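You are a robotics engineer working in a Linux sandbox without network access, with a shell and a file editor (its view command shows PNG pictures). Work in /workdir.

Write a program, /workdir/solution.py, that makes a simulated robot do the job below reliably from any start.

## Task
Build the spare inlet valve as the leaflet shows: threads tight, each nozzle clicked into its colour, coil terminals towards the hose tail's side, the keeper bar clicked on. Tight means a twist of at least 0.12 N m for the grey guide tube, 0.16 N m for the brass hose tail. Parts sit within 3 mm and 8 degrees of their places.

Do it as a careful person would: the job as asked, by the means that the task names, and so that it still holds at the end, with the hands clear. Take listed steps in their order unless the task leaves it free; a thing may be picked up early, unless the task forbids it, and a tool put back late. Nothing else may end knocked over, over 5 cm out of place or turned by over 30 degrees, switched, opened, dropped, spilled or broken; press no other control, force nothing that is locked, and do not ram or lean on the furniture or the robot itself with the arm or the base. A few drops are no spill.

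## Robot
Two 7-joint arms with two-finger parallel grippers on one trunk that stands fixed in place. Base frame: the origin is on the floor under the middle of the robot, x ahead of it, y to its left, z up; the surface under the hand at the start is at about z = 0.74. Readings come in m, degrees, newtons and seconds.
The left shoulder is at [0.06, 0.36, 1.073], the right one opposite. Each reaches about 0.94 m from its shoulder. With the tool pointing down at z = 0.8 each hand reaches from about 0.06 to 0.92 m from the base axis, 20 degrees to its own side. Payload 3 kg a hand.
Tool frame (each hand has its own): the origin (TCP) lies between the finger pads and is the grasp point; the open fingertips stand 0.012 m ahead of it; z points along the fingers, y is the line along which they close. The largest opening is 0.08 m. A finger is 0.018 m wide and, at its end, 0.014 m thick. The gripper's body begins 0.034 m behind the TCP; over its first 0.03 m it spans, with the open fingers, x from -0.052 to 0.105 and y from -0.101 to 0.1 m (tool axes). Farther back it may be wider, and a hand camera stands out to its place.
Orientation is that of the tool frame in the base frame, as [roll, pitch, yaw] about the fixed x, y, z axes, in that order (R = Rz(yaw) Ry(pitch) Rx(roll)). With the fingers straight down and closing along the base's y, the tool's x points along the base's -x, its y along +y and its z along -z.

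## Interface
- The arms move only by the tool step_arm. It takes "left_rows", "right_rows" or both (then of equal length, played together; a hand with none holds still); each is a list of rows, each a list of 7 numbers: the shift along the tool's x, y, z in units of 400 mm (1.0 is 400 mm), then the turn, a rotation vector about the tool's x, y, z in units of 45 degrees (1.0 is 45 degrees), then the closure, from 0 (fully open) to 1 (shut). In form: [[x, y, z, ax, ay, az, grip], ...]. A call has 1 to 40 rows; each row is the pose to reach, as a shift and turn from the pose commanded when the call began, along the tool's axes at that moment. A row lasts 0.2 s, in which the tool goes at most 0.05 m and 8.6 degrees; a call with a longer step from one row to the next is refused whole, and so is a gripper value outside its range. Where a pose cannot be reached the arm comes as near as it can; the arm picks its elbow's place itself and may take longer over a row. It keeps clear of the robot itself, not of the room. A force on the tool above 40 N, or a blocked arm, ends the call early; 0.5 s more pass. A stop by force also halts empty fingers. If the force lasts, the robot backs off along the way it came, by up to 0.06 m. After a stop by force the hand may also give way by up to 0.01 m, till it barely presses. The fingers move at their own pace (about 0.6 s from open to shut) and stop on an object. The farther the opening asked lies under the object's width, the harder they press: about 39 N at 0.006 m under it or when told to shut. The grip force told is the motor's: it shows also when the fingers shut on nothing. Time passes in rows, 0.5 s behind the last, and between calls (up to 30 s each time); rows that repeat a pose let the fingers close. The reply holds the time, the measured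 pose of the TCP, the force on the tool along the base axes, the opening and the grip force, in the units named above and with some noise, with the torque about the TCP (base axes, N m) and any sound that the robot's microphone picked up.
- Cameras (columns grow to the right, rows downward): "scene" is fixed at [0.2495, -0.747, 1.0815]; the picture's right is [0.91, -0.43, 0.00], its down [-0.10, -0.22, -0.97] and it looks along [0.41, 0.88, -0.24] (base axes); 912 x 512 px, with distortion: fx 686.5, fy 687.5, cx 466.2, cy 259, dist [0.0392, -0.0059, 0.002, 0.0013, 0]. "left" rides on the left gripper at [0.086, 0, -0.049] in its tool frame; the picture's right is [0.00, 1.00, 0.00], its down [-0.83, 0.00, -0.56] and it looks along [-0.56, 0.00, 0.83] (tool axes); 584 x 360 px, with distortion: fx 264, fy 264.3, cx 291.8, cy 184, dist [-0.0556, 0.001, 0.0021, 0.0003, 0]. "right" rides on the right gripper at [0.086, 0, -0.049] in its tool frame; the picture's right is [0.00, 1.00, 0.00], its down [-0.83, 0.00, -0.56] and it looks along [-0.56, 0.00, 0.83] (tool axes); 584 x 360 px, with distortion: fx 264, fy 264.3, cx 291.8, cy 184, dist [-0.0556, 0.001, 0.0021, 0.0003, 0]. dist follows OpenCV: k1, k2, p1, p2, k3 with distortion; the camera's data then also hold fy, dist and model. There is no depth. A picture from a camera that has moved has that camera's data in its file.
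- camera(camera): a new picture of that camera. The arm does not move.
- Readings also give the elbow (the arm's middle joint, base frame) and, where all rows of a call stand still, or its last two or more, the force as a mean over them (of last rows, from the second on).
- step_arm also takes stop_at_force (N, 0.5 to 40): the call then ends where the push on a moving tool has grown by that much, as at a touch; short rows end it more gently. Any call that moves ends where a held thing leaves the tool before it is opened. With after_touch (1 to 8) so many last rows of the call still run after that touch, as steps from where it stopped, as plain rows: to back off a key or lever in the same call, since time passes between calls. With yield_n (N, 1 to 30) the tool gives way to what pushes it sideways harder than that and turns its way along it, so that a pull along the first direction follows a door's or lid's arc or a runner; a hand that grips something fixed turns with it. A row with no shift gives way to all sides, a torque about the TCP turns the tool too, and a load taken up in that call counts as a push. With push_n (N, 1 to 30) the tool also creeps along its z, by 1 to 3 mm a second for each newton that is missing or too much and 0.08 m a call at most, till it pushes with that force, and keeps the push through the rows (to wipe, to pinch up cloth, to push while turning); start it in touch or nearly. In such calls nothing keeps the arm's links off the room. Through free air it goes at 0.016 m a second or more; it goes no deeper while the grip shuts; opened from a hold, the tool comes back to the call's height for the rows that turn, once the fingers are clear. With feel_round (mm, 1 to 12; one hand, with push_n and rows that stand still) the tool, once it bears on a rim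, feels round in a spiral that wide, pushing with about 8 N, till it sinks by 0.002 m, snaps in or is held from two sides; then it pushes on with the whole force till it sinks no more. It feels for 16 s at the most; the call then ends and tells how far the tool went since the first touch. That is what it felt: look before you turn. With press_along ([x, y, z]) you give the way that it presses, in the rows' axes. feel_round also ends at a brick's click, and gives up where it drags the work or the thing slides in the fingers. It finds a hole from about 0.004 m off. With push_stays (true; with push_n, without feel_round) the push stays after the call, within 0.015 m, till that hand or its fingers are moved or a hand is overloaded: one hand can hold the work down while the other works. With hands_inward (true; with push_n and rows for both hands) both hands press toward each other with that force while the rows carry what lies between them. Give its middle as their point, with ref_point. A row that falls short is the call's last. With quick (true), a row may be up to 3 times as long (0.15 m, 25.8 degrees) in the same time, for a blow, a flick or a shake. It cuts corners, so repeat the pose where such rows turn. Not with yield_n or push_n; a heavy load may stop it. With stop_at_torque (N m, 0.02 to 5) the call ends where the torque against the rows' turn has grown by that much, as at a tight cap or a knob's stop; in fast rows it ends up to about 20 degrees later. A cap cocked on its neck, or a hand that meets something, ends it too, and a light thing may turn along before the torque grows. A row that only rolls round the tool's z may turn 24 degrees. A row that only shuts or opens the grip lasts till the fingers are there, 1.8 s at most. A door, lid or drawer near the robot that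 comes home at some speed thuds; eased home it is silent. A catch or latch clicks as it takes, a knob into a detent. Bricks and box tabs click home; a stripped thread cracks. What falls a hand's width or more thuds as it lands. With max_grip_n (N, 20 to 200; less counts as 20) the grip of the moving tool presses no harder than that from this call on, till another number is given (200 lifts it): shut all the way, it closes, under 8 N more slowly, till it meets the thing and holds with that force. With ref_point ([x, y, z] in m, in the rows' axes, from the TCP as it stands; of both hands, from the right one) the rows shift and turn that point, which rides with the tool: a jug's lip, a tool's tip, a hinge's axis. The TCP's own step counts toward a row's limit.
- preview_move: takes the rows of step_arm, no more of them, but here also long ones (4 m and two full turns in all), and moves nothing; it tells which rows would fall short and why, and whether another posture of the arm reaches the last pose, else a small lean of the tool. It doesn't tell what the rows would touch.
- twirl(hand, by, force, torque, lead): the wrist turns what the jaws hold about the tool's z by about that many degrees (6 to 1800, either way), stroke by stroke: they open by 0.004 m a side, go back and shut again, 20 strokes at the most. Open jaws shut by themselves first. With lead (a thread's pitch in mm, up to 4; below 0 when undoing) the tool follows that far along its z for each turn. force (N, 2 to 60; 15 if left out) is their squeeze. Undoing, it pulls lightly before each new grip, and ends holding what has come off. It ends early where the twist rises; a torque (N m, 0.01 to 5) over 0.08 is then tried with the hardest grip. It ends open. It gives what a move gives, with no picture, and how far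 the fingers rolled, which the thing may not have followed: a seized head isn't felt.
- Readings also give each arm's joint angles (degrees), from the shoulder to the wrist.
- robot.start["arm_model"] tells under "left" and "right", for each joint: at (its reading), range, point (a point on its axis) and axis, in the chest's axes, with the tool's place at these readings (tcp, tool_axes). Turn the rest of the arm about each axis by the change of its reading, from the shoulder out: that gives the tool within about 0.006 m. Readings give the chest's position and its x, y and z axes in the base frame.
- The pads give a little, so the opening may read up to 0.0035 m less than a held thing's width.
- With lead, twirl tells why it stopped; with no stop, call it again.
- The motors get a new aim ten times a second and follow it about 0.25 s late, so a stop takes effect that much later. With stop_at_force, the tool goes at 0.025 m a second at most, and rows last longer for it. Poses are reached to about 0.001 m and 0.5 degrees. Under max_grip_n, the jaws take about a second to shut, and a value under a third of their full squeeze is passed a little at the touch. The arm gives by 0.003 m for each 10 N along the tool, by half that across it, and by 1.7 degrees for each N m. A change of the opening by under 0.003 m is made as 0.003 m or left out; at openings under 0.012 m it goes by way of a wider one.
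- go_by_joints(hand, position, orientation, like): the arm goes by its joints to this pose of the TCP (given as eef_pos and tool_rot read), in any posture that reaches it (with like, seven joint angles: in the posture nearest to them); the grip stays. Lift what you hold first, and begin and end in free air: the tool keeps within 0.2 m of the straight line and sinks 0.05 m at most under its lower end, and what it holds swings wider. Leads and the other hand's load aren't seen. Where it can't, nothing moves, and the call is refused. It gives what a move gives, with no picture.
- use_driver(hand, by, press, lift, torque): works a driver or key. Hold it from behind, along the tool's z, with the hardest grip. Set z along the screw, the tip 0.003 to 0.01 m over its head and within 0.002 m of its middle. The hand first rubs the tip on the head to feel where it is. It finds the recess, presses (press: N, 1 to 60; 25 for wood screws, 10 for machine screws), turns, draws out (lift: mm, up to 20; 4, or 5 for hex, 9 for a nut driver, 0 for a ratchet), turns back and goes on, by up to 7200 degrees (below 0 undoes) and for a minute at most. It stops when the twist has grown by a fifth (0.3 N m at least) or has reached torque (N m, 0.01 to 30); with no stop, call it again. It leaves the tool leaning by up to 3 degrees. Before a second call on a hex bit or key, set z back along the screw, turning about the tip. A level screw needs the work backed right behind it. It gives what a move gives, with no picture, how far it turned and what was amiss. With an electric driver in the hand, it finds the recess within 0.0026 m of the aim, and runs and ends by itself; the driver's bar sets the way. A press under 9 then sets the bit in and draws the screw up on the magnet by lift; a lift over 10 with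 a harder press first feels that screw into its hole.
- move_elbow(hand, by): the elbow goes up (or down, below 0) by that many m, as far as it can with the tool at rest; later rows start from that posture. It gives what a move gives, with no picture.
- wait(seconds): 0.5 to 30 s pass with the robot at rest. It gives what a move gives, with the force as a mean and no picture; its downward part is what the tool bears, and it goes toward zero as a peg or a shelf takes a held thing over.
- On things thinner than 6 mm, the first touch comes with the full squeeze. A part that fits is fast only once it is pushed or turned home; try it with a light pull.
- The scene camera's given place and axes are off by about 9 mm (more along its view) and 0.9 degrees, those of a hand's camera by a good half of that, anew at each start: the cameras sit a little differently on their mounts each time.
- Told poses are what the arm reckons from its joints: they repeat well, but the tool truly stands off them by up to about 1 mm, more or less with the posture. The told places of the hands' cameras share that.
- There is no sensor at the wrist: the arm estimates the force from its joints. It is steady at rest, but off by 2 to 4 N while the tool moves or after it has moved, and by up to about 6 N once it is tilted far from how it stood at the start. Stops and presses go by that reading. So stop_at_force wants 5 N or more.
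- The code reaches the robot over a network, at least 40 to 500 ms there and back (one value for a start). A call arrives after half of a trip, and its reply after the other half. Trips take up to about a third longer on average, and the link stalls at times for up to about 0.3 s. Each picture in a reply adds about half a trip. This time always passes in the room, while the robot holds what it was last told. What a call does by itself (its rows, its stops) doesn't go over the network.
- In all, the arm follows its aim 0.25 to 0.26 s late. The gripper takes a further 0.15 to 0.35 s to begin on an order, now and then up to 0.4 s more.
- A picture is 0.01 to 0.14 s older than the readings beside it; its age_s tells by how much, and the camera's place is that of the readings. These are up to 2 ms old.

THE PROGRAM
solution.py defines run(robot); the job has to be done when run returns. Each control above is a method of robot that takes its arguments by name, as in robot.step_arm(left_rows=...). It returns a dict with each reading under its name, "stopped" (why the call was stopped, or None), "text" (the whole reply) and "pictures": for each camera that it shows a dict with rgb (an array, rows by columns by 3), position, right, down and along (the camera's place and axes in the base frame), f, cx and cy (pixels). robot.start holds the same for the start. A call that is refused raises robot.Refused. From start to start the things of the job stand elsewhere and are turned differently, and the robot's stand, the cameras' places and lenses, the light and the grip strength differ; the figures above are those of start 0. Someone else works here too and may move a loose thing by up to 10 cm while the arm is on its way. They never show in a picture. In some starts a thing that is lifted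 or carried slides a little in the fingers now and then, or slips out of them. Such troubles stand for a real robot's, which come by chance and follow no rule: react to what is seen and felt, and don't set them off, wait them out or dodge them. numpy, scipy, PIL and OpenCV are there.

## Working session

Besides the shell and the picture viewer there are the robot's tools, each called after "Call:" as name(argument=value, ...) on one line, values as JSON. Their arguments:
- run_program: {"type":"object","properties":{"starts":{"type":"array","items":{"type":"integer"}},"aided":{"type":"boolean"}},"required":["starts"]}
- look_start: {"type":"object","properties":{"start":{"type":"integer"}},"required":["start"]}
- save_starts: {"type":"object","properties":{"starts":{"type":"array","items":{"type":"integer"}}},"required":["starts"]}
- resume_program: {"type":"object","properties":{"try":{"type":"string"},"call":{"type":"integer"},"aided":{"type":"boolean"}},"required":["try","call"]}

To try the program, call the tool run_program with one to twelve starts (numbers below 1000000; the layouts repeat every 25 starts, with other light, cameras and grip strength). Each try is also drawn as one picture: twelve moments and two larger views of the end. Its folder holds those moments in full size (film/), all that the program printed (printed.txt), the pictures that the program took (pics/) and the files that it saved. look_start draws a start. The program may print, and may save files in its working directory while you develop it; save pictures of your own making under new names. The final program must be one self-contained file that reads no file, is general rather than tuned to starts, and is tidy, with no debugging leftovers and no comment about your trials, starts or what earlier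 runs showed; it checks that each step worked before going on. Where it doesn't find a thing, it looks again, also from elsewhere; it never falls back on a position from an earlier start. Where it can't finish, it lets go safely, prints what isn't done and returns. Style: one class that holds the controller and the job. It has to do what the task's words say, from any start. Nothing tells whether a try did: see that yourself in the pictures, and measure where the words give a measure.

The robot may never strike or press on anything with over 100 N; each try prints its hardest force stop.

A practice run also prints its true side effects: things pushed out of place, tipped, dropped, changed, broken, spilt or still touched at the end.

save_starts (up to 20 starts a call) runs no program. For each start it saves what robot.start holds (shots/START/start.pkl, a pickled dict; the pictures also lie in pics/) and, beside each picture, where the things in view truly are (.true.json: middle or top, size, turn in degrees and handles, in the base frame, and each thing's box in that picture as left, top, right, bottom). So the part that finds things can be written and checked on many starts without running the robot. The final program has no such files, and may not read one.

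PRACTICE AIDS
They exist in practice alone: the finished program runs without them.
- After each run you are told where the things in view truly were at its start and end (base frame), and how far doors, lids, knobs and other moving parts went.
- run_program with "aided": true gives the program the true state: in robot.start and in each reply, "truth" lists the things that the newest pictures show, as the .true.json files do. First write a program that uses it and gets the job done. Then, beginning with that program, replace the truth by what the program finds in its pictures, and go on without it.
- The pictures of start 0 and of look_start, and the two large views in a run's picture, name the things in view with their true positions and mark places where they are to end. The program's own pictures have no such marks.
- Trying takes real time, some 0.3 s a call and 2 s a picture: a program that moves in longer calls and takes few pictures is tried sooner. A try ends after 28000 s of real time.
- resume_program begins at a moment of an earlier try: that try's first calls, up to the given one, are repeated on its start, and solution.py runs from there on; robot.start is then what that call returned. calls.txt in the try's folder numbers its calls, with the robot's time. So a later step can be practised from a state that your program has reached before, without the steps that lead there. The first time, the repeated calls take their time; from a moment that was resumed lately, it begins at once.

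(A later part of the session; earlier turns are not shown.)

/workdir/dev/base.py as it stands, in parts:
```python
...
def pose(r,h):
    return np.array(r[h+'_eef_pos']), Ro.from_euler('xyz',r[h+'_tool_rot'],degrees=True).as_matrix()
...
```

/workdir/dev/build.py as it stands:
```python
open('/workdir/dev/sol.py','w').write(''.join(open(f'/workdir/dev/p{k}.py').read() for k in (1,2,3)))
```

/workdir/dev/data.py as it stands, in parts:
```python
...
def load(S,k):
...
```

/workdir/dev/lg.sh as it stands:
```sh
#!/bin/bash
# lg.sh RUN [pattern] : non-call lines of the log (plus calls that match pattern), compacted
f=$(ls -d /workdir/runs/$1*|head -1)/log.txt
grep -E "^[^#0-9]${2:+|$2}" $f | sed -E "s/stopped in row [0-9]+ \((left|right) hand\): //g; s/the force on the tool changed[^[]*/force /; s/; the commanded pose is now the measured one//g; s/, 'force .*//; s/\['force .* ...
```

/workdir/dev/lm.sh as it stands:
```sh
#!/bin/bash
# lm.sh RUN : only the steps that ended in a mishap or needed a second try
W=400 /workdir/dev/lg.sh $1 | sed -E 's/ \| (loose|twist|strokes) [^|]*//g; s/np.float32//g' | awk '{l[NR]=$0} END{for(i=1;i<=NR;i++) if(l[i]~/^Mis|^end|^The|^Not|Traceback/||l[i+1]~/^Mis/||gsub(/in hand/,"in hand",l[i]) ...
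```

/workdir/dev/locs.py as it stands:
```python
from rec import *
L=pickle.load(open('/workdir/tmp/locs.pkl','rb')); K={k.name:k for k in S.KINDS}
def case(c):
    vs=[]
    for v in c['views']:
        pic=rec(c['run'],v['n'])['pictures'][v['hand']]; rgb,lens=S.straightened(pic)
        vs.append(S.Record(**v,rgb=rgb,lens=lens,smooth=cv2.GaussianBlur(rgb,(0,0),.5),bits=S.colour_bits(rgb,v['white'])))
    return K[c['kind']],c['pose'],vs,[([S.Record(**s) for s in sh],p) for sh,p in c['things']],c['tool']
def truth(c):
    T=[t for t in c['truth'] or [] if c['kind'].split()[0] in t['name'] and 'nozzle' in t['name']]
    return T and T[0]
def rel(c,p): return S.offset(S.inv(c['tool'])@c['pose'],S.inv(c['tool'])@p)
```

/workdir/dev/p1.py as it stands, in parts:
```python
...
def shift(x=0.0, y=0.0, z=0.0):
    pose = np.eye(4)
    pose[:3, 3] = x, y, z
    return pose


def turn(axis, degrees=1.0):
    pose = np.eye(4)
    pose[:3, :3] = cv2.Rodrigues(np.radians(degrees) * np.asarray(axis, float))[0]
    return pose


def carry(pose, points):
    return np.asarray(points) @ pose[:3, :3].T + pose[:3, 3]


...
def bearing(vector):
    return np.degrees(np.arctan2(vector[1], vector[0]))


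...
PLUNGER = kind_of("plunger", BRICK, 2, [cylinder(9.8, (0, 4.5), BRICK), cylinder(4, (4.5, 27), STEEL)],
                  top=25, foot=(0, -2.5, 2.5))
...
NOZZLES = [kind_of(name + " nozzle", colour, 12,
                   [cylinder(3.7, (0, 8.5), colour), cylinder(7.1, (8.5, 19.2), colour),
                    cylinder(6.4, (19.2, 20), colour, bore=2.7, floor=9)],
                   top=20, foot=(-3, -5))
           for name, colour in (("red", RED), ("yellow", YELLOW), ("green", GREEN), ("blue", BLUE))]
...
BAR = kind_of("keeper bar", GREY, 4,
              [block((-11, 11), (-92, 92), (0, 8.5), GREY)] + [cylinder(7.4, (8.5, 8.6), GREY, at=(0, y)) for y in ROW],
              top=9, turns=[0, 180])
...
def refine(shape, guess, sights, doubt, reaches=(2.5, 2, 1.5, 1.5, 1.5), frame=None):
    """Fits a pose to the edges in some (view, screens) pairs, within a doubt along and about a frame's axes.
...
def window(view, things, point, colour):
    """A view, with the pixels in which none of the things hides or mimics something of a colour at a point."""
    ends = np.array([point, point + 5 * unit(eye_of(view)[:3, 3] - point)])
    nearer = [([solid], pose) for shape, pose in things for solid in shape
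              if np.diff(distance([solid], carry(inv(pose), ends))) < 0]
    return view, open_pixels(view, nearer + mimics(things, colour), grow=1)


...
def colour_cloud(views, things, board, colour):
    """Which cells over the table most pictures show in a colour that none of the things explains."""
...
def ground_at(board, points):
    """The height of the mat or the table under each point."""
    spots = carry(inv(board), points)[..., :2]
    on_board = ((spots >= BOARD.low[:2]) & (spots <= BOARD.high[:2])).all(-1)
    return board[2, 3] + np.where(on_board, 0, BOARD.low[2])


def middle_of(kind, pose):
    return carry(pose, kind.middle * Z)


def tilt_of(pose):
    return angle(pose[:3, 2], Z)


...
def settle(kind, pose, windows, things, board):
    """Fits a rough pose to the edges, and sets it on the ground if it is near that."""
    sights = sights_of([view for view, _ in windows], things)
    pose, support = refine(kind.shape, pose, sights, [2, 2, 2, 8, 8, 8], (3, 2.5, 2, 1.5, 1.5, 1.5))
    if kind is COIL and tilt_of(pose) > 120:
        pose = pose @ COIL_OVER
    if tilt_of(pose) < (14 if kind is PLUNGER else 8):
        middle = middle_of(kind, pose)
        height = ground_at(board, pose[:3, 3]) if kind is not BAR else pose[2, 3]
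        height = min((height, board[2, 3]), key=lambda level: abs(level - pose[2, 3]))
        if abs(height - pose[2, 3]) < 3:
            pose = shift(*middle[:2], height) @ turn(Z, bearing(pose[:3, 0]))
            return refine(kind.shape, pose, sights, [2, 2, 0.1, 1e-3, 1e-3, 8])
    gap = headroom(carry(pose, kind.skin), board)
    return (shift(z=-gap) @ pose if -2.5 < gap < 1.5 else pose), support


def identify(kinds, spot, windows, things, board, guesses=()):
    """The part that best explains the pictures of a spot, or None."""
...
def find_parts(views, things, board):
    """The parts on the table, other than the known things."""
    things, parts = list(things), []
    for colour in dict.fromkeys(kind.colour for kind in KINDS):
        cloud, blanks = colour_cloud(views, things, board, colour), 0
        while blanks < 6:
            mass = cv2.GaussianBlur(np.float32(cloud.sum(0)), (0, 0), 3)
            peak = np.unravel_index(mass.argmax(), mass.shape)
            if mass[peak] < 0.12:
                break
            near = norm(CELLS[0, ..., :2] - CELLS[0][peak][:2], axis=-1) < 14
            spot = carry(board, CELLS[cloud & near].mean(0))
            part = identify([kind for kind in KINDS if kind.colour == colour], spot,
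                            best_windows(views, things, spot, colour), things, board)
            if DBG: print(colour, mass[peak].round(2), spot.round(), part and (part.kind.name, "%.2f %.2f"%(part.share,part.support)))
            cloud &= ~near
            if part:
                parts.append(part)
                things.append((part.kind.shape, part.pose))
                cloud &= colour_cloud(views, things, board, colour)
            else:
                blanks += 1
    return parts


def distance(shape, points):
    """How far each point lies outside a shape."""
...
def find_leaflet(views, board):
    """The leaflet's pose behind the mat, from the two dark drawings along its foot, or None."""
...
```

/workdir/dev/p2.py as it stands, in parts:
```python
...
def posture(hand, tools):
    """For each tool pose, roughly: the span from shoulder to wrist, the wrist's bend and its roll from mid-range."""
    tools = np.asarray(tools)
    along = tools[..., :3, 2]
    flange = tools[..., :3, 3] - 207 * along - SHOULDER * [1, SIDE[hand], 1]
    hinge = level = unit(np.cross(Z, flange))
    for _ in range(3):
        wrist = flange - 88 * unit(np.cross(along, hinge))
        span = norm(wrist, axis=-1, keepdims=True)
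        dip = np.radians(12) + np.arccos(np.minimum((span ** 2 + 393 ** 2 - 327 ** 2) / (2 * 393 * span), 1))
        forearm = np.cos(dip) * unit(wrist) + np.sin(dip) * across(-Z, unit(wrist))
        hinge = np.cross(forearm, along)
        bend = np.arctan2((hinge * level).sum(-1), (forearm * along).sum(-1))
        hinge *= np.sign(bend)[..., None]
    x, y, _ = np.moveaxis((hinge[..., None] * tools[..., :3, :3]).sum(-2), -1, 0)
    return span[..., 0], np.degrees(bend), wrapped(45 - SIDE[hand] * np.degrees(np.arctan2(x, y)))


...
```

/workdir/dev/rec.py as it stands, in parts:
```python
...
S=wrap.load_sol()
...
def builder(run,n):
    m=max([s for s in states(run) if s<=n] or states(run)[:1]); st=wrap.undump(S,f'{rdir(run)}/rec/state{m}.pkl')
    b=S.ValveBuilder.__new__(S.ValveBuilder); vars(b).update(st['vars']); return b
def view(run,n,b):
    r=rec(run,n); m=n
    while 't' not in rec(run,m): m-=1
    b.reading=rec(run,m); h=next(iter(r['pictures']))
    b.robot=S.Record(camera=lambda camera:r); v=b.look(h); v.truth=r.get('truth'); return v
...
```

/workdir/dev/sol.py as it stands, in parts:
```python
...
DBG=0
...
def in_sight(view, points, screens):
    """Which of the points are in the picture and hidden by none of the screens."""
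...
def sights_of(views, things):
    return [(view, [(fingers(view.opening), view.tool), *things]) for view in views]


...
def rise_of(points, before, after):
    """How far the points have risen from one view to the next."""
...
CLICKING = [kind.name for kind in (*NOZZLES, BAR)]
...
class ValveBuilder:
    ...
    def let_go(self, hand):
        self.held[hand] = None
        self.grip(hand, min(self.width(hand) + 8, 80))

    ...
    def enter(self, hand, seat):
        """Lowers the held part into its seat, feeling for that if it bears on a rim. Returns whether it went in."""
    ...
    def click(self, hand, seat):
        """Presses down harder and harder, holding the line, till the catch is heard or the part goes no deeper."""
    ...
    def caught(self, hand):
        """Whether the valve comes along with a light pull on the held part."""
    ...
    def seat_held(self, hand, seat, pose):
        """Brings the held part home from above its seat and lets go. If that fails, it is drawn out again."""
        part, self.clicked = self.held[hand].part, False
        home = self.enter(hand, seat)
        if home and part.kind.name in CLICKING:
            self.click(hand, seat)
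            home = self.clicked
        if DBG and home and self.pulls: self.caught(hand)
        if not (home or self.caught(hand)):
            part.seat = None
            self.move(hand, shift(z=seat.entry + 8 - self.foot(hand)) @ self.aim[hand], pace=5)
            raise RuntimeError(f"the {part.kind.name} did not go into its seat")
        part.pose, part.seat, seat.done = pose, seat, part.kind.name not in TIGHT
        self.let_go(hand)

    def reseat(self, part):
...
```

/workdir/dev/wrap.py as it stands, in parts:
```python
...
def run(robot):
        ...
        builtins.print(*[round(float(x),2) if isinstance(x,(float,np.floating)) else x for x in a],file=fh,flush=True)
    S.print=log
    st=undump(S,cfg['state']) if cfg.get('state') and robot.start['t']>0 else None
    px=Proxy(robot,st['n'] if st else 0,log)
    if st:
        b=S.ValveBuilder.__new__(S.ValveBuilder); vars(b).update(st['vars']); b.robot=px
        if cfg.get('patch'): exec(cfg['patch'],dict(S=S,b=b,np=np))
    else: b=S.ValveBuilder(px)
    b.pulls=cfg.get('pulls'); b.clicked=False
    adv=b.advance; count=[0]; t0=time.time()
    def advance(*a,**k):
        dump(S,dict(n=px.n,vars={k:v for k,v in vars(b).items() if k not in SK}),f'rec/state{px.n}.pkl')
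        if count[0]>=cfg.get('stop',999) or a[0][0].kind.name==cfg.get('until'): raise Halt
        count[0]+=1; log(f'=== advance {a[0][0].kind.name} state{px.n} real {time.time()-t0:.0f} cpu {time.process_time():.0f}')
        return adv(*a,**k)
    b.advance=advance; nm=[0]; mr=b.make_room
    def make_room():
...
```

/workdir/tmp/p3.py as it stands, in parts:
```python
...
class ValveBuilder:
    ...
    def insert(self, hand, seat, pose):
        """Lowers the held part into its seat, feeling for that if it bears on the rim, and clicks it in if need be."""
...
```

```bash
cd /workdir/dev && cat t_plan.py | head -50; (time python3 t_plan.py 10 0 4) 2>&1 | cut -c1-400
```

```text
import build
from data import *
import sol as S
np.set_printoptions(precision=1,suppress=True,linewidth=200)
K={q.name:q for q in S.KINDS}
class R: start=pickle.load(open('/workdir/shots/3/start.pkl','rb'))
def desc(r):
    if np.isinf(r.cost): return 'NONE'
    def g(h):
        T=h.grasp; return f"{h.hand[0]} pitch {S.slant(T):.0f} w{h.width:.0f}+{h.slack}"+(' rough %.0f'%S.angle(T[:3,1],S.Z))*h.rough
    pk=r.hold.giver or r.hold
    T=pk.part.pose@pk.grasp
    return f"{r.cost:.1f} {g(pk)} lean {S.slant(T):.0f}"+(' > '+g(r.hold) if r.hold.giver else '')+(' seat' if r.seat else ' ASIDE')
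if __name__=='__main__':
  for k in [int(a) for a in sys.argv[1:]] or STARTS:
    B,L,P=pickle.load(open(f'/workdir/tmp/lay{k}.pkl','rb'))
    b=S.ValveBuilder(R); b.board,b.body,b.leaflet=B,B,L; b.parts=[S.Record(kind=K[n],pose=T,seat=None,moves=0) for n,T in P]
    for p in b.parts:
        if p.kind in S.NOZZLES and abs(S.tilt_of(p.pose)-90)<16: m=S.middle_of(p.kind,p.pose); p.pose=S.shift(*m)@S.turn(S.Z,S.bearing(p.pose[:3,2]))@S.turn(S.Y,90)@S.shift(z=-12)
        g=S.headroom(S.carry(p.pose,p.kind.skin),B)
        if g<2.5: p.pose=S.shift(z=-g)@p.pose
    seats_of=S.seats_of; ROW=S.ROW
    b.steps=[seats_of([S.STRAINER], 52, [0], 43, 22, 22), seats_of([S.TAIL], 52, [0], 57, 29, 24),seats_of([S.PLUNGER] * 4, 0, ROW, 43, 28.5, 28.5), seats_of([S.TUBE] * 4, 0, ROW, 63, 29, 25),seats_of(S.NOZZLES, -40, ROW, 42, 28, 25.5),seats_of([S.COIL] * 4, 0, ROW, 88, 40, 40), seats_of([S.BAR], 0, [0], 88, 74, 70)]
    t0=time.time(); print('layout',k,B[:2,3])
    def tr(r,seat): p=r.hold.part; print('   ROOM',p.kind.name,p.pose[:2,3].round(),'tilt %.0f'%S.tilt_of(p.pose),desc(r)); p.pose=r.pose; p.moves+=1
    b.transfer=tr; b.make_room()
    for st in b.steps:
        for seat in st:
            for _ in range(3):
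                c=[(b.route(p,seat),p) for p in b.parts if not p.seat and p.kind is seat.kind]
                if not c: break
                r,p=min(c,key=lambda c:c[0].cost); d=desc(r); r=r if np.isfinite(r.cost) else None
                ex=''
                if r and r.seat:
                    old=p.pose; p.pose=r.pose
                    if p.kind in (S.TUBE,S.TAIL):
                        run=min((b.strokes(h,p) for h in S.SIDE),key=lambda r:r.cost); ex=f'stroke {run.angle} pitch {S.slant(run.grasp):.0f}'
                    p.pose=old
                if r is None or r.cost>8 or not r.seat or ex and '180 pitch 0' not in ex or len(sys.argv)==2: print('  ',p.kind.name,p.pose[:2,3].round(),'tilt %.0f'%S.tilt_of(p.pose),d,ex)
                if r is None: pickle.dump(([q is p for q in b.parts].index(True),[(q.kind.name,q.pose) for q in b.parts],seat.x,seat.y,seat.home),open(f'/workdir/tmp/none{k}_{p.kind.name[:3]}.pkl','wb')); b.parts.remove(p) if False else None; p.pose=b.seat_poses(seat)[0]; p.seat=seat; break
                p.pose=r.pose; p.seat=r.seat; p.moves+=1
                if r.seat: break
    print('  time %.0f'%(time.time()-t0))
layout 10 [659.1 109.9]
   plunger [478. 302.] tilt 103 12.3 r pitch 98 w20+10 lean 5 > l pitch 0 w8+10 seat 
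   guide tube [807. 258.] tilt 104 22.2 l pitch 82 w35+5 lean 27 > r pitch 0 w12+10 seat stroke 180 pitch 0
   green nozzle [ 795. -160.] tilt 90 8.1 r pitch 90 w7+10 lean 0 > l pitch 0 w14+10 seat 
   blue nozzle [ 543. -224.] tilt 90 13.2 r pitch 90 w7+5 lean 0 > l pitch 0 w14+10 seat 
   coil [447. 107.] tilt 89 12.4 r pitch 89 w33+10 lean 0 > l pitch 0 w33+10 ASIDE 
  time 54
layout 0 [707.9  59.8]
   red nozzle [ 528. -159.] tilt 90 15.0 r pitch 90 w14+10 rough 90 lean 0 ASIDE 
   green nozzle [ 837. -215.] tilt 90 8.2 r pitch 85 w7+10 lean 5 > l pitch 0 w14+10 seat 
   blue nozzle [ 615. -226.] tilt 90 21.1 r pitch 90 w20+10 rough 0 lean 0 ASIDE 
  time 35
layout 4 [657.9 -39.7]
   plunger [468.   8.] tilt 105 9.0 r pitch 100 w20+10 lean 5 > l pitch 0 w8+10 seat 
   yellow nozzle [ 723. -315.] tilt 90 8.1 r pitch 90 w7+10 lean 0 > l pitch 0 w14+10 seat 
   green nozzle [ 571. -363.] tilt 90 21.4 r pitch 90 w21+10 rough 170 lean 0 ASIDE 
   green nozzle [512. 104.] tilt 90 9.7 r pitch 85 w7+10 lean 7 > l pitch 5 w14+10 seat 
   blue nozzle [ 631. -355.] tilt 90 25.5 r pitch 90 w22+10 rough 40 lean 0 ASIDE 
   blue nozzle [517. 120.] tilt 90 8.9 l pitch 90 w7+10 lean 5 > r pitch 0 w14+10 seat 
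   coil [ 760. -270.] tilt 0 8.6 r pitch 5 w33+10 lean 5 seat 
  time 26

real	1m55.783s
user	1m54.717s
sys	0m0.279s
```

```bash
cd /workdir/dev && python3 - <<'E'
s=open('p2.py').read()
s=s.replace('''        bend = np.arctan2((hinge * level).sum(-1), (forearm * along).sum(-1))
        hinge *= np.sign(bend)[..., None]
''','''        bend = np.arctan2(np.minimum(3 * (hinge * level).sum(-1), norm(hinge, axis=-1)), (forearm * along).sum(-1))
        hinge *= np.sign(bend)[..., None]
''')
open('p2.py','w').write(s)
E
python3 build.py; python3 t_plan.py 0 2>&1 | cut -c1-200; cat > t_x.py <<'E'
from data import *
import p1 as S
np.set_printoptions(precision=1,suppress=True,linewidth=200)
C=pickle.load(open('/workdir/dev/cals.pkl','rb')); k=10
V,M,told,T=load(S,k)
for h in M: M[h][:]=C[k][h][0]
B=C[k]['left'][2]; L=S.find_leaflet(V,B)
things=[(S.BODY,B),(S.LEAFLET,L)]+[([s],B) for s in S.FIXTURES]
S.KINDS=[S.COIL,S.NOZZLES[3]]; S.DBG=2
P=S.find_parts(V,things,B)
for p in P: print(p.kind.name,p.pose[:3,3],S.tilt_of(p.pose),p.share,p.support)
print([(np.array(t['centre'])*1e3,t['tilt']) for t in T if 'coil' in t['name']])
E
python3 t_x.py | grep -v '^     '
```

```text
layout 0 [707.9  59.8]
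   strainer [551. 108.] tilt 0 1.8 l pitch 0 w8+10 lean 0 seat 
   hose tail [618. 345.] tilt 0 1.4 l pitch 0 w15+10 lean 0 seat stroke 180 pitch 0
   plunger [546. 156.] tilt 0 1.4 l pitch 0 w8+10 lean 0 seat 
   plunger [752. 242.] tilt 0 1.6 l pitch 0 w8+10 lean 0 seat 
   plunger [549. -42.] tilt 0 1.2 r pitch 0 w8+10 lean 0 seat 
   plunger [686. 223.] tilt 0 2.0 l pitch 0 w8+10 lean 0 seat 
   guide tube [588. 295.] tilt 0 1.3 l pitch 0 w12+10 lean 0 seat stroke 180 pitch 0
   guide tube [648. 295.] tilt 0 1.4 l pitch 0 w12+10 lean 0 seat stroke 180 pitch 0
   guide tube [708. 295.] tilt 0 1.5 l pitch 0 w12+10 lean 0 seat stroke 180 pitch 0
   guide tube [828. 387.] tilt 106 5.1 l pitch 106 w35+10 lean 0 > r pitch 0 w12+10 seat stroke 180 pitch 0
   red nozzle [ 528. -159.] tilt 90 15.0 r pitch 90 w14+10 rough 90 lean 0 ASIDE 
   red nozzle [564. 208.] tilt 90 6.0 l pitch 85 w7+10 lean 7 > r pitch 5 w14+10 seat 
   yellow nozzle [ 749. -280.] tilt 90 4.2 r pitch 95 w7+10 lean 5 > l pitch 0 w14+10 seat 
   green nozzle [ 837. -215.] tilt 90 7.0 r pitch 85 w7+10 lean 5 > l pitch 0 w14+10 seat 
   blue nozzle [ 615. -226.] tilt 90 21.1 r pitch 90 w20+10 rough 0 lean 0 ASIDE 
   blue nozzle [567. 210.] tilt 90 5.2 l pitch 85 w7+10 lean 7 > r pitch 0 w14+10 seat 
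   coil [610. -92.] tilt 0 2.4 l pitch 0 w33+10 lean 0 seat 
   coil [ 622. -160.] tilt 0 4.1 l pitch 0 w33+10 lean 0 seat 
   coil [ 714. -168.] tilt 0 4.2 r pitch 0 w33+10 lean 0 seat 
   coil [703. -75.] tilt 0 6.6 l pitch 0 w33+10 lean 0 seat 
   keeper bar [593.  60.] tilt 0 5.1 r pitch 0 w22+26 lean 0 seat 
  time 35
32 5.93 [617. -48. 767.] ('coil', '0.92 0.24')
32 5.62 [ 733. -140.  765.] ('coil', '0.95 0.39')
32 5.22 [467. 108. 762.] ('coil', '0.87 0.43')
32 4.68 [505. -84. 766.] ('coil', '0.94 0.49')
32 1.42 [ 532. -222.  751.] ('blue nozzle', '0.88 0.56')
32 0.3 [612. -33. 758.] ('coil', '0.72 0.44')
coil [617.7 -52.2 754.7] 10.771247065728 0.9169801856032105 0.23569351716721773
coil [ 734.1 -140.9  751.6] 1.0028585875062612e-06 0.9539368746676978 0.39030259626048747
coil [446.8 107.1 757. ] 89.4079011758903 0.8740188383045526 0.43266058638173516
coil [502.3 -79.3 751.6] 6.274085372061233e-07 0.9360538684020245 0.49265351485050324
blue nozzle [ 543.2 -224.   748. ] 90.94906656688408 0.8770222743259085 0.5639287157919628
coil [619.2 -47.8 751.6] 2.142912267518178e-07 0.715625 0.44399905034493853
[(array([500., -85., 766.]), 0), (array([461., 101., 754.]), 90), (array([617., -54., 766.]), 0), (array([ 731., -135.,  766.]), 0)]
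```

```bash
cd /workdir/dev && python3 - <<'E'
s=open('p1.py').read()
s=s.replace('''    if tilt_of(pose) < (14 if kind is PLUNGER else 8):
        middle = middle_of(kind, pose)
        height = ground_at(board, pose[:3, 3]) if kind is not BAR else pose[2, 3]
        height = min((height, board[2, 3]), key=lambda level: abs(level - pose[2, 3]))
        if abs(height - pose[2, 3]) < 3:
            pose = shift(*middle[:2], height) @ turn(Z, bearing(pose[:3, 0]))
            return refine(kind.shape, pose, sights, [2, 2, 0.1, 1e-3, 1e-3, 8])
''','''    height = ground_at(board, pose[:3, 3]) if kind is not BAR else pose[2, 3]
    height = min((height, board[2, 3]), key=lambda level: abs(level - pose[2, 3]))
    if tilt_of(pose) < 18 and abs(height - pose[2, 3]) < 4.5:
        standing = shift(*middle_of(kind, pose)[:2], height) @ turn(Z, bearing(pose[:3, 0]))
        standing = refine(kind.shape, standing, sights, [2, 2, 0.1, 1e-3, 1e-3, 8], (3, 2.5, 2, 1.5, 1.5, 1.5))
        if tilt_of(pose) < 8 or standing[1] > 0.85 * support:
            return standing
''')
s=s.replace('''            if part:
                parts.append(part)
                things.append((part.kind.shape, part.pose))
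                cloud &= colour_cloud(views, things, board, colour)
''','''            if part and not any(distance(other.kind.shape, carry(inv(other.pose), middle_of(part.kind, part.pose))) < 0
                                for other in parts):
                parts.append(part)
                things.append((part.kind.shape, part.pose))
                cloud &= colour_cloud(views, things, board, colour)
''')
open('p1.py','w').write(s)
E
python3 t_x.py | grep -v '^     ' | tail -6;  cat > t_x2.py <<'E'
from locs import *
out={}
for c in pickle.load(open('/workdir/tmp/insp.pkl','rb')):
    kind,pose,vs,things,tool=case(c); mid=S.middle_of(kind,pose)
    W=[S.window(v,things,mid,kind.colour) for v in vs]; f=S.identify([kind],mid,W,things,c['board'],[pose])
    if not f: print(c['run'],c['n'],kind.name,'None'); continue
    cen=S.carry(f.pose,[6.75*(kind is S.COIL),0,kind.length/2])
    T=sorted([t for t in c['truth'] or [] if all(w in t['name'] for w in kind.name.split())],key=lambda t:S.norm(np.array(t['centre'])*1000-cen))
    if not T: continue
    d=np.array(T[0]['centre'])*1000-cen; dt=S.tilt_of(f.pose)-T[0].get('tilt',0)
    if kind is S.COIL and abs(dt)>90: dt=180-S.tilt_of(f.pose)-T[0].get('tilt',0)
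    out.setdefault(kind.name[-6:],[]).append([S.norm(d),abs(dt),f.share,f.support])
    if S.norm(d)>2.2 or abs(dt)>4: print(c['run'],c['n'],kind.name,d,T[0].get('tilt'),round(dt),'%.2f %.2f'%(f.share,f.support))
for k,v in out.items(): print(k,len(v),np.mean(v,0),np.min(v,0)[2:])
E
time python3 t_x2.py
```

```text
coil [618.8 -48.3 751.6] 1.8111763699603997e-06 0.9514391218574536 0.2826324526545589
coil [ 734.1 -140.9  751.6] 6.486549277962029e-07 0.9546332979031791 0.39318762410576835
coil [446.8 107.1 757. ] 89.4079011758903 0.8740188383045526 0.43266058638173516
coil [502.3 -79.3 751.6] 5.992243736793463e-07 0.9356820234869015 0.4927123495688477
blue nozzle [ 543.2 -224.   748. ] 90.94906656688408 0.8770222743259085 0.5639287157919628
[(array([500., -85., 766.]), 0), (array([461., 101., 754.]), 90), (array([617., -54., 766.]), 0), (array([ 731., -135.,  766.]), 0)]
015_start4 209 plunger [0.09 0.66 0.65] 80 4 0.91 0.39
015_start4 232 plunger [ 0.44 -0.25  0.34] 80 4 0.81 0.40
016_start8 332 guide tube None
rainer 12 [0.48 0.   0.86 0.42] [0.77 0.37]
lunger 48 [0.79 0.48 0.95 0.47] [0.81 0.36]
e tube 38 [0.81 0.42 0.94 0.4 ] [0.86 0.25]
nozzle 37 [0.75 1.49 0.95 0.48] [0.84 0.31]
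coil 18 [0.77 0.06 0.95 0.5 ] [0.91 0.45]
real	2m2.045s
user	2m1.128s
sys	0m0.272s
```

```bash
cd /workdir/dev && python3 - <<'E'
s=open('p3.py').read()
s=s.replace('''        home = self.enter(hand, seat)
        if home and part.kind.name in CLICKING:
            self.click(hand, seat)
            home = self.clicked
        if DBG and home and self.pulls: self.caught(hand)
        if not (home or self.caught(hand)):
''','''        try:
            home = self.enter(hand, seat)
            if home and part.kind.name in CLICKING:
                self.click(hand, seat)
                home = self.clicked
            if DBG and home and self.pulls: self.caught(hand)
            home = home or self.caught(hand)
        except RuntimeError:
            self.let_go(hand)
            raise
        if not home:
''')
open('p3.py','w').write(s)
s=open('wrap.py').read()
s=s.replace("b.pulls=cfg.get('pulls')","b.pulls=any(os.getcwd().endswith(f'start{k}') for k in cfg.get('pulls',[]))")
open('wrap.py','w').write(s)
E
echo '{"mishaps":6,"pulls":[26,28]}' > cfg.json; python3 build.py; python3 -c "
import sys; sys.path.insert(0,'.')
import sol"; cat > t_x.py <<'E'
"smoke test of caught/enter with recorded pictures"
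from rec import *
S.DBG=1
run='016_start9'; b=builder(run,487); v=view(run,487,b); w=view(run,507,b)
pts=S.carry(b.body,S.BODY_SKIN); pts=pts[S.norm(pts[:,:2]-v.tool[:2,3],axis=1)<70]
pts=pts[S.in_sight(v,pts,S.sights_of([v],b.things())[0][1])]
print(len(pts),v.tool[:3,3],w.tool[:3,3],S.rise_of(pts,v,w))
u=S.Record(**vars(v)); u.tool=S.shift(z=5)@v.tool; print(S.rise_of(pts,v,u))
E
python3 t_x.py
```

```text
573 [669.   38.5 818.6] [670.   38.1 817.6] 0.0
5.0
```

Call:
run_program(starts=[26,28,30,8,9,35], aided=true)

```text
start 26: the program ran to its end; ended at 2094 s after 827 calls; force stops 0; side effects: none; picture: runs/017_start26/film.png
truly, at the start (base frame, m): diaphragm plunger middle [0.567, -0.053, 0.747], turned 78.0 degrees; blue solenoid coil middle [0.593, -0.284, 0.766], turned 71.0 degrees; diaphragm plunger middle [0.681, 0.03, 0.764], turned -139.0 degrees; blue solenoid coil middle [0.718, -0.176, 0.766], turned -2.0 degrees; diaphragm plunger middle [0.859, 0.14, 0.764], turned -146.0 degrees; blue solenoid coil middle [0.859, -0.284, 0.766], turned -64.0 degrees; diaphragm plunger middle [0.559, 0.081, 0.747], turned -48.0 degrees; blue solenoid coil middle [0.775, -0.177, 0.766], turned 176.0 degrees; orange inlet strainer middle [0.628, 0.081, 0.765], turned 121.0 degrees; grey guide tube middle [0.575, 0.263, 0.757], turned -76.0 degrees; red flow nozzle middle [0.733, -0.399, 0.747], turned -123.0 degrees; grey guide tube middle [0.698, 0.195, 0.779], turned -90.0 degrees; yellow flow nozzle middle [0.583, -0.334, 0.747], turned 5.0 degrees; grey guide tube middle [0.785, 0.213, 0.764], turned 30.0 degrees; green flow nozzle middle [0.888, -0.309, 0.747], turned -77.0 degrees; grey guide tube middle [0.845, 0.28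, 0.758], turned -112.0 degrees
truly, at the end (base frame, m): blue solenoid coil middle [0.764, -0.066, 0.805], turned -92.0 degrees; blue solenoid coil middle [0.764, 0.038, 0.805], turned -91.0 degrees; blue solenoid coil middle [0.765, -0.118, 0.805], turned -88.0 degrees; blue solenoid coil middle [0.765, -0.014, 0.805], turned -92.0 degrees; grey guide tube middle [0.758, -0.014, 0.803], turned -163.0 degrees; red flow nozzle middle [0.718, 0.038, 0.786], turned 26.0 degrees; grey guide tube middle [0.758, 0.038, 0.803], turned -150.0 degrees; yellow flow nozzle middle [0.718, -0.014, 0.786], turned -27.0 degrees; grey guide tube middle [0.758, -0.066, 0.803], turned 13.0 degrees; green flow nozzle middle [0.718, -0.066, 0.786], turned -94.0 degrees; grey guide tube middle [0.758, -0.118, 0.803], turned 0.0 degrees; blue flow nozzle middle [0.718, -0.118, 0.787], turned 29.0 degrees; brass hose tail middle [0.81, -0.04, 0.794], turned -50.0 degrees; black keeper bar middle [0.758, -0.04, 0.825], turned -90.0 degrees
mishaps 3 done 19 real 2969 MB 220

start 28: the program ran to its end; ended at 1556 s after 664 calls; force stops 0; side effects: none; picture: runs/017_start28/film.png
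truly, at the start (base frame, m): diaphragm plunger middle [0.534, 0.297, 0.764], turned 56.0 degrees; blue solenoid coil middle [0.515, -0.094, 0.766], turned 48.0 degrees; diaphragm plunger middle [0.598, 0.27, 0.764], turned -90.0 degrees; blue solenoid coil middle [0.677, -0.038, 0.766], turned 106.0 degrees; diaphragm plunger middle [0.796, 0.174, 0.747], turned 41.0 degrees; blue solenoid coil middle [0.47, -0.024, 0.758], turned 95.0 degrees; diaphragm plunger middle [0.725, 0.333, 0.764], turned -113.0 degrees; blue solenoid coil middle [0.764, -0.141, 0.766], turned -73.0 degrees; orange inlet strainer middle [0.566, 0.254, 0.765], turned 179.0 degrees; grey guide tube middle [0.503, 0.392, 0.758], turned 87.0 degrees; red flow nozzle middle [0.626, -0.186, 0.758], turned 167.0 degrees; grey guide tube middle [0.629, 0.429, 0.758], turned 99.0 degrees; yellow flow nozzle middle [0.711, -0.187, 0.758], turned -146.0 degrees; grey guide tube middle [0.658, 0.345, 0.779], turned -90.0 degrees; green flow nozzle middle [0.673, -0.216, 0.747], turned 124.0 degrees; grey guide tube middle [0.753, 0.371, 0.758], turned -98.0 degrees
truly, at the end (base frame, m): blue solenoid coil middle [0.664, 0.188, 0.805], turned -89.0 degrees; blue solenoid coil middle [0.664, 0.135, 0.805], turned -91.0 degrees; blue solenoid coil middle [0.664, 0.084, 0.805], turned -92.0 degrees; grey guide tube middle [0.658, 0.084, 0.803], turned -73.0 degrees; red flow nozzle middle [0.618, 0.188, 0.786], turned -3.0 degrees; grey guide tube middle [0.658, 0.136, 0.803], turned 9.0 degrees; yellow flow nozzle middle [0.618, 0.136, 0.787], turned 15.0 degrees; grey guide tube middle [0.658, 0.188, 0.803], turned -90.0 degrees; green flow nozzle middle [0.618, 0.084, 0.787], turned 10.0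 degrees; grey guide tube middle [0.658, 0.032, 0.803], turned -138.0 degrees; blue flow nozzle middle [0.618, 0.032, 0.786], turned 15.0 degrees; brass hose tail middle [0.71, 0.11, 0.794], turned -40.0 degrees; black keeper bar middle [0.658, 0.11, 0.825], turned -90.0 degrees; inlet valve body middle [0.666, 0.11, 0.769], turned -90.0 degrees
mishaps 0 done 19 real 2209 MB 220

start 30: the program ran to its end; ended at 1574 s after 605 calls; force stops 0; side effects: none; picture: runs/017_start30/film.png
truly, at the start (base frame, m): diaphragm plunger middle [0.691, 0.179, 0.764], turned -64.0 degrees; blue solenoid coil middle [0.682, -0.129, 0.766], turned 111.0 degrees; diaphragm plunger middle [0.745, 0.193, 0.764], turned -40.0 degrees; blue solenoid coil middle [0.6, -0.222, 0.766], turned -163.0 degrees; diaphragm plunger middle [0.604, 0.071, 0.764], turned 23.0 degrees; blue solenoid coil middle [0.76, -0.155, 0.766], turned -90.0 degrees; diaphragm plunger middle [0.644, 0.241, 0.764], turned 93.0 degrees; blue solenoid coil middle [0.748, -0.209, 0.766], turned -112.0 degrees; orange inlet strainer middle [0.826, 0.225, 0.765], turned 8.0 degrees; grey guide tube middle [0.864, 0.046, 0.758], turned -63.0 degrees; red flow nozzle middle [0.613, -0.287, 0.758], turned 164.0 degrees; grey guide tube middle [0.694, 0.283, 0.764], turned 120.0 degrees; yellow flow nozzle middle [0.683, -0.319, 0.747], turned -143.0 degrees; grey guide tube middle [0.758, 0.245, 0.779], turned -90.0 degrees; green flow nozzle middle [0.792, -0.293, 0.758], turned 138.0 degrees; grey guide tube middle [0.927, 0.246, 0.753], turned 5.0 degrees
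truly, at the end (base frame, m): blue solenoid coil middle [0.765, -0.068, 0.805], turned -91.0 degrees; blue solenoid coil middle [0.765, -0.016, 0.805], turned -95.0 degrees; blue solenoid coil middle [0.765, 0.036, 0.805], turned -92.0 degrees; blue solenoid coil middle [0.765, 0.089, 0.805], turned -76.0 degrees; grey guide tube middle [0.758, -0.016, 0.803], turned -5.0 degrees; red flow nozzle middle [0.719, 0.088, 0.786], turned -2.0 degrees; grey guide tube middle [0.758, 0.036, 0.803], turned 48.0 degrees; yellow flow nozzle middle [0.718, 0.036, 0.786], turned -1.0 degrees; grey guide tube middle [0.759, 0.088, 0.803], turned -150.0 degrees; green flow nozzle middle [0.718, -0.016, 0.786], turned 29.0 degrees; grey guide tube middle [0.758, -0.068, 0.803], turned 8.0 degrees; blue flow nozzle middle [0.718, -0.068, 0.787], turned -1.0 degrees; brass hose tail middle [0.81, 0.01, 0.794], turned -166.0 degrees; black keeper bar middle [0.758, 0.01, 0.825], turned -90.0 degrees
mishaps 1 done 19 real 2141 MB 220

start 8: the program ran to its end; ended at 1695 s after 667 calls; force stops 0; side effects: valve guide0 on the floor; picture: runs/017_start8/film.png
truly, at the start (base frame, m): diaphragm plunger middle [0.468, 0.03, 0.747], turned -102.0 degrees; blue solenoid coil middle [0.467, -0.145, 0.754], turned 95.0 degrees; diaphragm plunger middle [0.761, 0.122, 0.764], turned 173.0 degrees; blue solenoid coil middle [0.6, -0.055, 0.766], turned -90.0 degrees; diaphragm plunger middle [0.758, 0.183, 0.764], turned 71.0 degrees; blue solenoid coil middle [0.762, -0.057, 0.766], turned -18.0 degrees; diaphragm plunger middle [0.517, 0.228, 0.764], turned 115.0 degrees; blue solenoid coil middle [0.757, 0.016, 0.766], turned 174.0 degrees; orange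 inlet strainer middle [0.645, 0.296, 0.765], turned 8.0 degrees; grey guide tube middle [0.5, 0.36, 0.764], turned 89.0 degrees; red flow nozzle middle [0.537, -0.22, 0.747], turned -80.0 degrees; grey guide tube middle [0.598, 0.345, 0.779], turned -90.0 degrees; yellow flow nozzle middle [0.558, -0.181, 0.758], turned 160.0 degrees; grey guide tube middle [0.628, 0.408, 0.758], turned -90.0 degrees; green flow nozzle middle [0.614, -0.23, 0.747], turned -167.0 degrees; grey guide tube middle [0.756, 0.442, 0.753], turned 124.0 degrees
truly, at the end (base frame, m): diaphragm plunger middle [0.658, 0.032, 0.792], turned -11.0 degrees; blue solenoid coil middle [0.467, -0.145, 0.754], turned 95.0 degrees; blue solenoid coil middle [0.6, -0.055, 0.766], turned -90.0 degrees; blue solenoid coil middle [0.762, -0.057, 0.766], turned -18.0 degrees; blue solenoid coil middle [0.757, 0.016, 0.766], turned 174.0 degrees; red flow nozzle middle [0.537, -0.22, 0.747], turned -80.0 degrees; grey guide tube middle [0.658, 0.188, 0.803], turned -90.0 degrees; yellow flow nozzle middle [0.558, -0.182, 0.758], turned -110.0 degrees; grey guide tube middle [0.658, 0.136, 0.803], turned 32.0 degrees; green flow nozzle middle [0.614, -0.23, 0.747], turned -167.0 degrees; grey guide tube middle [0.658, 0.084, 0.803], turned 46.0 degrees; blue flow nozzle middle [0.643, -0.255, 0.747], turned -103.0 degrees; brass hose tail middle [0.71, 0.109, 0.794], turned -174.0 degrees; black keeper bar middle [0.543, 0.11, 0.763], turned -90.0 degrees; inlet valve body middle [0.667, 0.109, 0.769], turned -90.0 degrees; inlet valve work board middle [0.628, 0.11, 0.751], turned -90.0 degrees
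mishaps 6 done 9 real 1988 MB 315

start 9: the program ran to its end; ended at 1415 s after 578 calls; force stops 0; side effects: none; picture: runs/017_start9/film.png
truly, at the start (base frame, m): diaphragm plunger middle [0.688, 0.301, 0.747], turned 125.0 degrees; blue solenoid coil middle [0.529, -0.168, 0.761], turned -15.0 degrees; diaphragm plunger middle [0.81, 0.147, 0.764], turned -70.0 degrees; blue solenoid coil middle [0.605, -0.225, 0.766], turned 20.0 degrees; diaphragm plunger middle [0.811, -0.081, 0.764], turned 91.0 degrees; blue solenoid coil middle [0.71, -0.205, 0.766], turned -90.0 degrees; diaphragm plunger middle [0.553, 0.039, 0.764], turned -124.0 degrees; blue solenoid coil middle [0.805, -0.232, 0.766], turned -71.0 degrees; orange inlet strainer middle [0.606, 0.153, 0.765], turned -168.0 degrees; grey guide tube middle [0.541, 0.161, 0.757], turned -136.0 degrees; red flow nozzle middle [0.608, -0.349, 0.758], turned 175.0 degrees; grey guide tube middle [0.648, 0.195, 0.779], turned -90.0 degrees; yellow flow nozzle middle [0.53, -0.334, 0.747], turned -129.0 degrees; grey guide tube middle [0.708, 0.195, 0.779], turned -90.0 degrees; green flow nozzle middle [0.552, -0.374, 0.747], turned -118.0 degrees; grey guide tube middle [0.794, 0.299, 0.753], turned 21.0 degrees
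truly, at the end (base frame, m): blue solenoid coil middle [0.714, -0.118, 0.805], turned -89.0 degrees; blue solenoid coil middle [0.714, -0.015, 0.805], turned -92.0 degrees; blue solenoid coil middle [0.714, -0.066, 0.805], turned -89.0 degrees; grey guide tube middle [0.708, -0.118, 0.803], turned 14.0 degrees; red flow nozzle middle [0.668, 0.038, 0.787], turned -29.0 degrees; grey guide tube middle [0.708, 0.038, 0.803], turned -87.0 degrees; yellow flow nozzle middle [0.669, -0.014, 0.79], turned 0.0 degrees; grey guide tube middle [0.708, -0.014, 0.803], turned -105.0 degrees; green flow nozzle middle [0.668, -0.066, 0.786], turned -1.0 degrees; grey guide tube middle [0.708, -0.066, 0.803], turned -35.0 degrees; blue flow nozzle middle [0.668, -0.118, 0.786], turned -21.0 degrees; brass hose tail middle [0.76, -0.04, 0.794], turned -105.0 degrees; black keeper bar middle [0.708, -0.04, 0.825], turned -90.0 degrees
mishaps 0 done 19 real 1862 MB 220

start 35: the program ran to its end; ended at 1475 s after 632 calls; force stops 0; side effects: none; picture: runs/017_start35/film.png
truly, at the start (base frame, m): diaphragm plunger middle [0.466, 0.301, 0.747], turned 103.0 degrees; blue solenoid coil middle [0.5, -0.085, 0.766], turned 164.0 degrees; diaphragm plunger middle [0.699, 0.269, 0.764], turned 53.0 degrees; blue solenoid coil middle [0.461, 0.101, 0.754], turned 90.0 degrees; diaphragm plunger middle [0.757, 0.025, 0.764], turned -22.0 degrees; blue solenoid coil middle [0.617, -0.055, 0.766], turned 164.0 degrees; diaphragm plunger middle [0.758, 0.117, 0.764], turned -6.0 degrees; blue solenoid coil middle [0.731, -0.135, 0.766], turned 29.0 degrees; orange inlet strainer middle [0.645, 0.272, 0.765], turned -27.0 degrees; grey guide tube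 middle [0.786, 0.237, 0.753], turned 115.0 degrees; red flow nozzle middle [0.603, -0.224, 0.747], turned -49.0 degrees; grey guide tube middle [0.598, 0.345, 0.779], turned -90.0 degrees; yellow flow nozzle middle [0.703, -0.227, 0.747], turned -59.0 degrees; grey guide tube middle [0.658, 0.345, 0.779], turned -90.0 degrees; green flow nozzle middle [0.786, -0.157, 0.747], turned -20.0 degrees; grey guide tube middle [0.726, 0.448, 0.753], turned -163.0 degrees
truly, at the end (base frame, m): blue solenoid coil middle [0.665, 0.187, 0.805], turned -90.0 degrees; blue solenoid coil middle [0.665, 0.031, 0.805], turned -90.0 degrees; blue solenoid coil middle [0.664, 0.084, 0.805], turned -91.0 degrees; blue solenoid coil middle [0.664, 0.136, 0.805], turned -91.0 degrees; grey guide tube middle [0.658, 0.032, 0.803], turned 77.0 degrees; red flow nozzle middle [0.618, 0.188, 0.787], turned -17.0 degrees; grey guide tube middle [0.658, 0.136, 0.803], turned -120.0 degrees; yellow flow nozzle middle [0.618, 0.136, 0.786], turned 0.0 degrees; grey guide tube middle [0.658, 0.188, 0.803], turned -150.0 degrees; green flow nozzle middle [0.618, 0.084, 0.787], turned -2.0 degrees; grey guide tube middle [0.658, 0.084, 0.803], turned 52.0 degrees; blue flow nozzle middle [0.618, 0.032, 0.786], turned -89.0 degrees; brass hose tail middle [0.71, 0.11, 0.794], turned 171.0 degrees; black keeper bar middle [0.658, 0.11, 0.825], turned -90.0 degrees; inlet valve body middle [0.666, 0.11, 0.769], turned -90.0 degrees; inlet valve work board middle [0.628, 0.11, 0.751], turned -90.0 degrees
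mishaps 2 done 19 real 1928 MB 220
```

```bash
cd /workdir
for s in 26 30 35; do echo "== $s"; C=330 dev/lm.sh 017_start$s; done; echo; for s in 26 28; do W=900 dev/lg.sh 017_start$s | grep -oE "^= [a-z]+|caught [-0-9.]+ [-0-9.]+" | tr '\n' ' ' | sed 's/caught //g'; echo; done
```

```text
== 26
= guide tube state367 | inspect 0.9 0.3 [3.3 -1.2 0.0 -0.3 -2.0 -2.8] [] | route guide tube [859.0 305.0 757.3] 90.1 1.7 left handover seat | handover [678.2 140.3 789.7] [1.9 0.6 9.1 -0.7 0.5 0.3] 0.7 0.14
Mishap: the right hand missed the guide tube. | MISHAP at 386 
= yellow nozzle state519 | inspect 0.9 0.4 [-0.9 -0.6 -0.4 -0.0 2.6 -1.5] [] | route blue nozzle [613.5 -141.7 758.9] 92.9 5.9 right handover seat
Mishap: the right hand met something on its way to the blue nozzle. | MISHAP at 525 
= keeper bar state765 | inspect 0.8 0.5 [0.1 -0.0 0.3 0 0 0.0] [] | route keeper bar [643.6 -39.1 759.2] 0.0 4.2 right seat
Mishap: the right hand missed the keeper bar. | MISHAP at 772 
The valve is built.
end 827 2093.8 2969.47
== 30
= guide tube state291
Mishap: the guide tube is not where it was. | MISHAP at 296 
The valve is built.
end 605 1574.4 2140.74
== 35
= hose tail state42 | inspect 0.8 0.4 [0.5 0.2 0.2 -0.6 -1.0 -0.2] [] | route hose tail [480.8 410.9 746.3] 22.6 4.8 left seat
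Mishap: the hose tail slipped in the left hand. | MISHAP at 50 
= guide tube state297 | inspect 0.9 0.4 [-0.2 -0.0 -0.7 -0.3 0.4 -0.4] [] | route guide tube [805.6 256.1 759.8] 104.2 12.8 left handover seat
Mishap: the left hand met something on its way to the guide tube. | MISHAP at 305 
The valve is built.
end 632 1475.2 1928.16

= strainer 6.6 0.0 = hose 5.3 5.5 = plunger 6.1 0.0 = plunger 6.1 0.0 = plunger 5.5 0.0 = plunger 5.8 0.0 = guide 4.0 3.0 = guide 5.7 0.0 = guide 6.2 0.0 = guide = guide 5.9 0.0 = red 4.7 4.0 = yellow = yellow = yellow = yellow 4.4 3.5 = yellow = yellow 0.4 0.5 = green = green 2.3 2.0 = coil 5.9 0.5 = coil 5.6 0.0 = coil 6.1 0.5 = coil 5.4 0.0 = keeper = keeper 0.1 0.0 
= strainer 6.0 0.5 = hose 5.0 5.0 = plunger 6.0 0.0 = plunger 5.4 0.0 = plunger 5.7 0.0 = plunger 6.3 0.5 = guide 5.6 0.0 = guide 6.3 0.0 = guide 6.1 0.0 = guide 6.1 0.0 = red 4.2 3.5 = red 4.8 4.5 = red = red 4.8 4.5 = green = green 2.2 2.0 = coil 6.4 0.0 = coil 5.9 0.5 = coil 5.6 0.0 = coil 5.9 0.0 = keeper 0.0 0.0 
```

```bash
cd /workdir && W=700 dev/lg.sh 017_start9 | grep -A4 "yellow" | sed -E 's/inspect [^|]*\|//' | cut -c1-420 | tail -8; echo; W=700 dev/lg.sh 017_start30 | grep -E "coil|bar" | cut -c1-560
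```

```text
= yellow nozzle state371 |  route green nozzle [547.7 -382.5 747.6] 91.8 2.3 right handover seat | handover [608 -250.4 803.5] [0.1 0.4 -0.6 0.0 1.6 -0.1] 0.9 0.39 | foot [0.4] | click True 0.23
= yellow nozzle state405 |  route yellow nozzle [524.3 -341.8 747.8] 92.3 9.9 right handover seat | handover [769.0 19.8 823.4] [0.0 0.4 0.8 0.1 -2.2 -0.8] 0.9 0.49 | foot [2.5 -1.9] | click False 1.64 | caught 3.2 3.0
= blue nozzle state450 |  route blue nozzle [682.7 -324.4 758.7] 92.0 17.8 right rough 
= blue nozzle state463 |  route blue nozzle [563.3 103.8 758.6] 91.7 4.0 right handover seat | handover [767.7 19.3 818.9] [0.5 -0.3 1.0 0.1 -2.7 -0.6] 0.9 0.46 | foot [-1.1] | click True -0.77
review body [-0.4 -0.6 0.1] 0.38 | blue [0.3 -0.1 -0.2 -0.6 -2.3 0] 0.9 0.4 [] | yell [1.0 0.1 0.2 1.0 -2.1 0] 0.7 0.2 [] | red [0.7 0.2 -0.0 0.4 -1.4 0] 0.9 0.5 [] | gree [0.6 -0.0 -0.3 -0.3 -2.8 0] 0.9 0.5 []
= coil state505 |  route coil [607.5 -231.0 751.0] 0.0 0.7 right seat | foot [0.6]

= coil state529 | inspect 0.9 0.3 [-0.2 -0.7 0 0 0 124.8] [0, 0] | route coil [741.9 -205.9 750.8] 0.0 6.4 right seat | foot [0.4]
= coil state540 | inspect 0.9 0.5 [0.0 -0.4 0.0 0 0 0.5] [0, np.float32(0.39536172)] | route coil [753.0 -154.7 750.9] 0.0 3.4 right seat | foot [0.2]
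= coil state550 | inspect 0.9 0.5 [0.2 -0.2 0.1 0 0 1.6] [0, np.float32(0.4216568)] | route coil [598.1 -215.8 750.9] 0.0 1.7 right seat | foot [38.2 0.3]
= coil state562 | inspect 0.9 0.4 [0.3 -0.6 0.1 0 0 1.1] [np.float32(0.40948266), 0] | route coil [688.2 -126.0 751.0] 0.0 2.2 right seat | foot [0.2]
review body [0.1 0.1 -0.0] 0.45 | coil [0.2 -0.1 0.5 0.4 -0.0 -2.6] 0.6 0.4 [0.0, 0.0, 0.0] | coil [0.1 0.3 0.7 0.2 -1.2 -1.8] 0.7 0.5 [0.0, 0.32, 0.2] | coil [0.2 0.5 0.7 0.1 -0.9 -4.4] 0.7 0.5 [0.0, 0.35, 0.0] | coil [0.2 0.4 0.7 0.0 -0.5 -0.4] 0.7 0.5 [0.0, 0.36, 0.0]
= keeper bar state578 | inspect 0.8 0.6 [0.2 -0.6 0.1 0 0 -0.0] [] | route keeper bar [643.0 9.7 759.0] 0.0 2.8 left seat | foot [0.1] | click True 0.4
```

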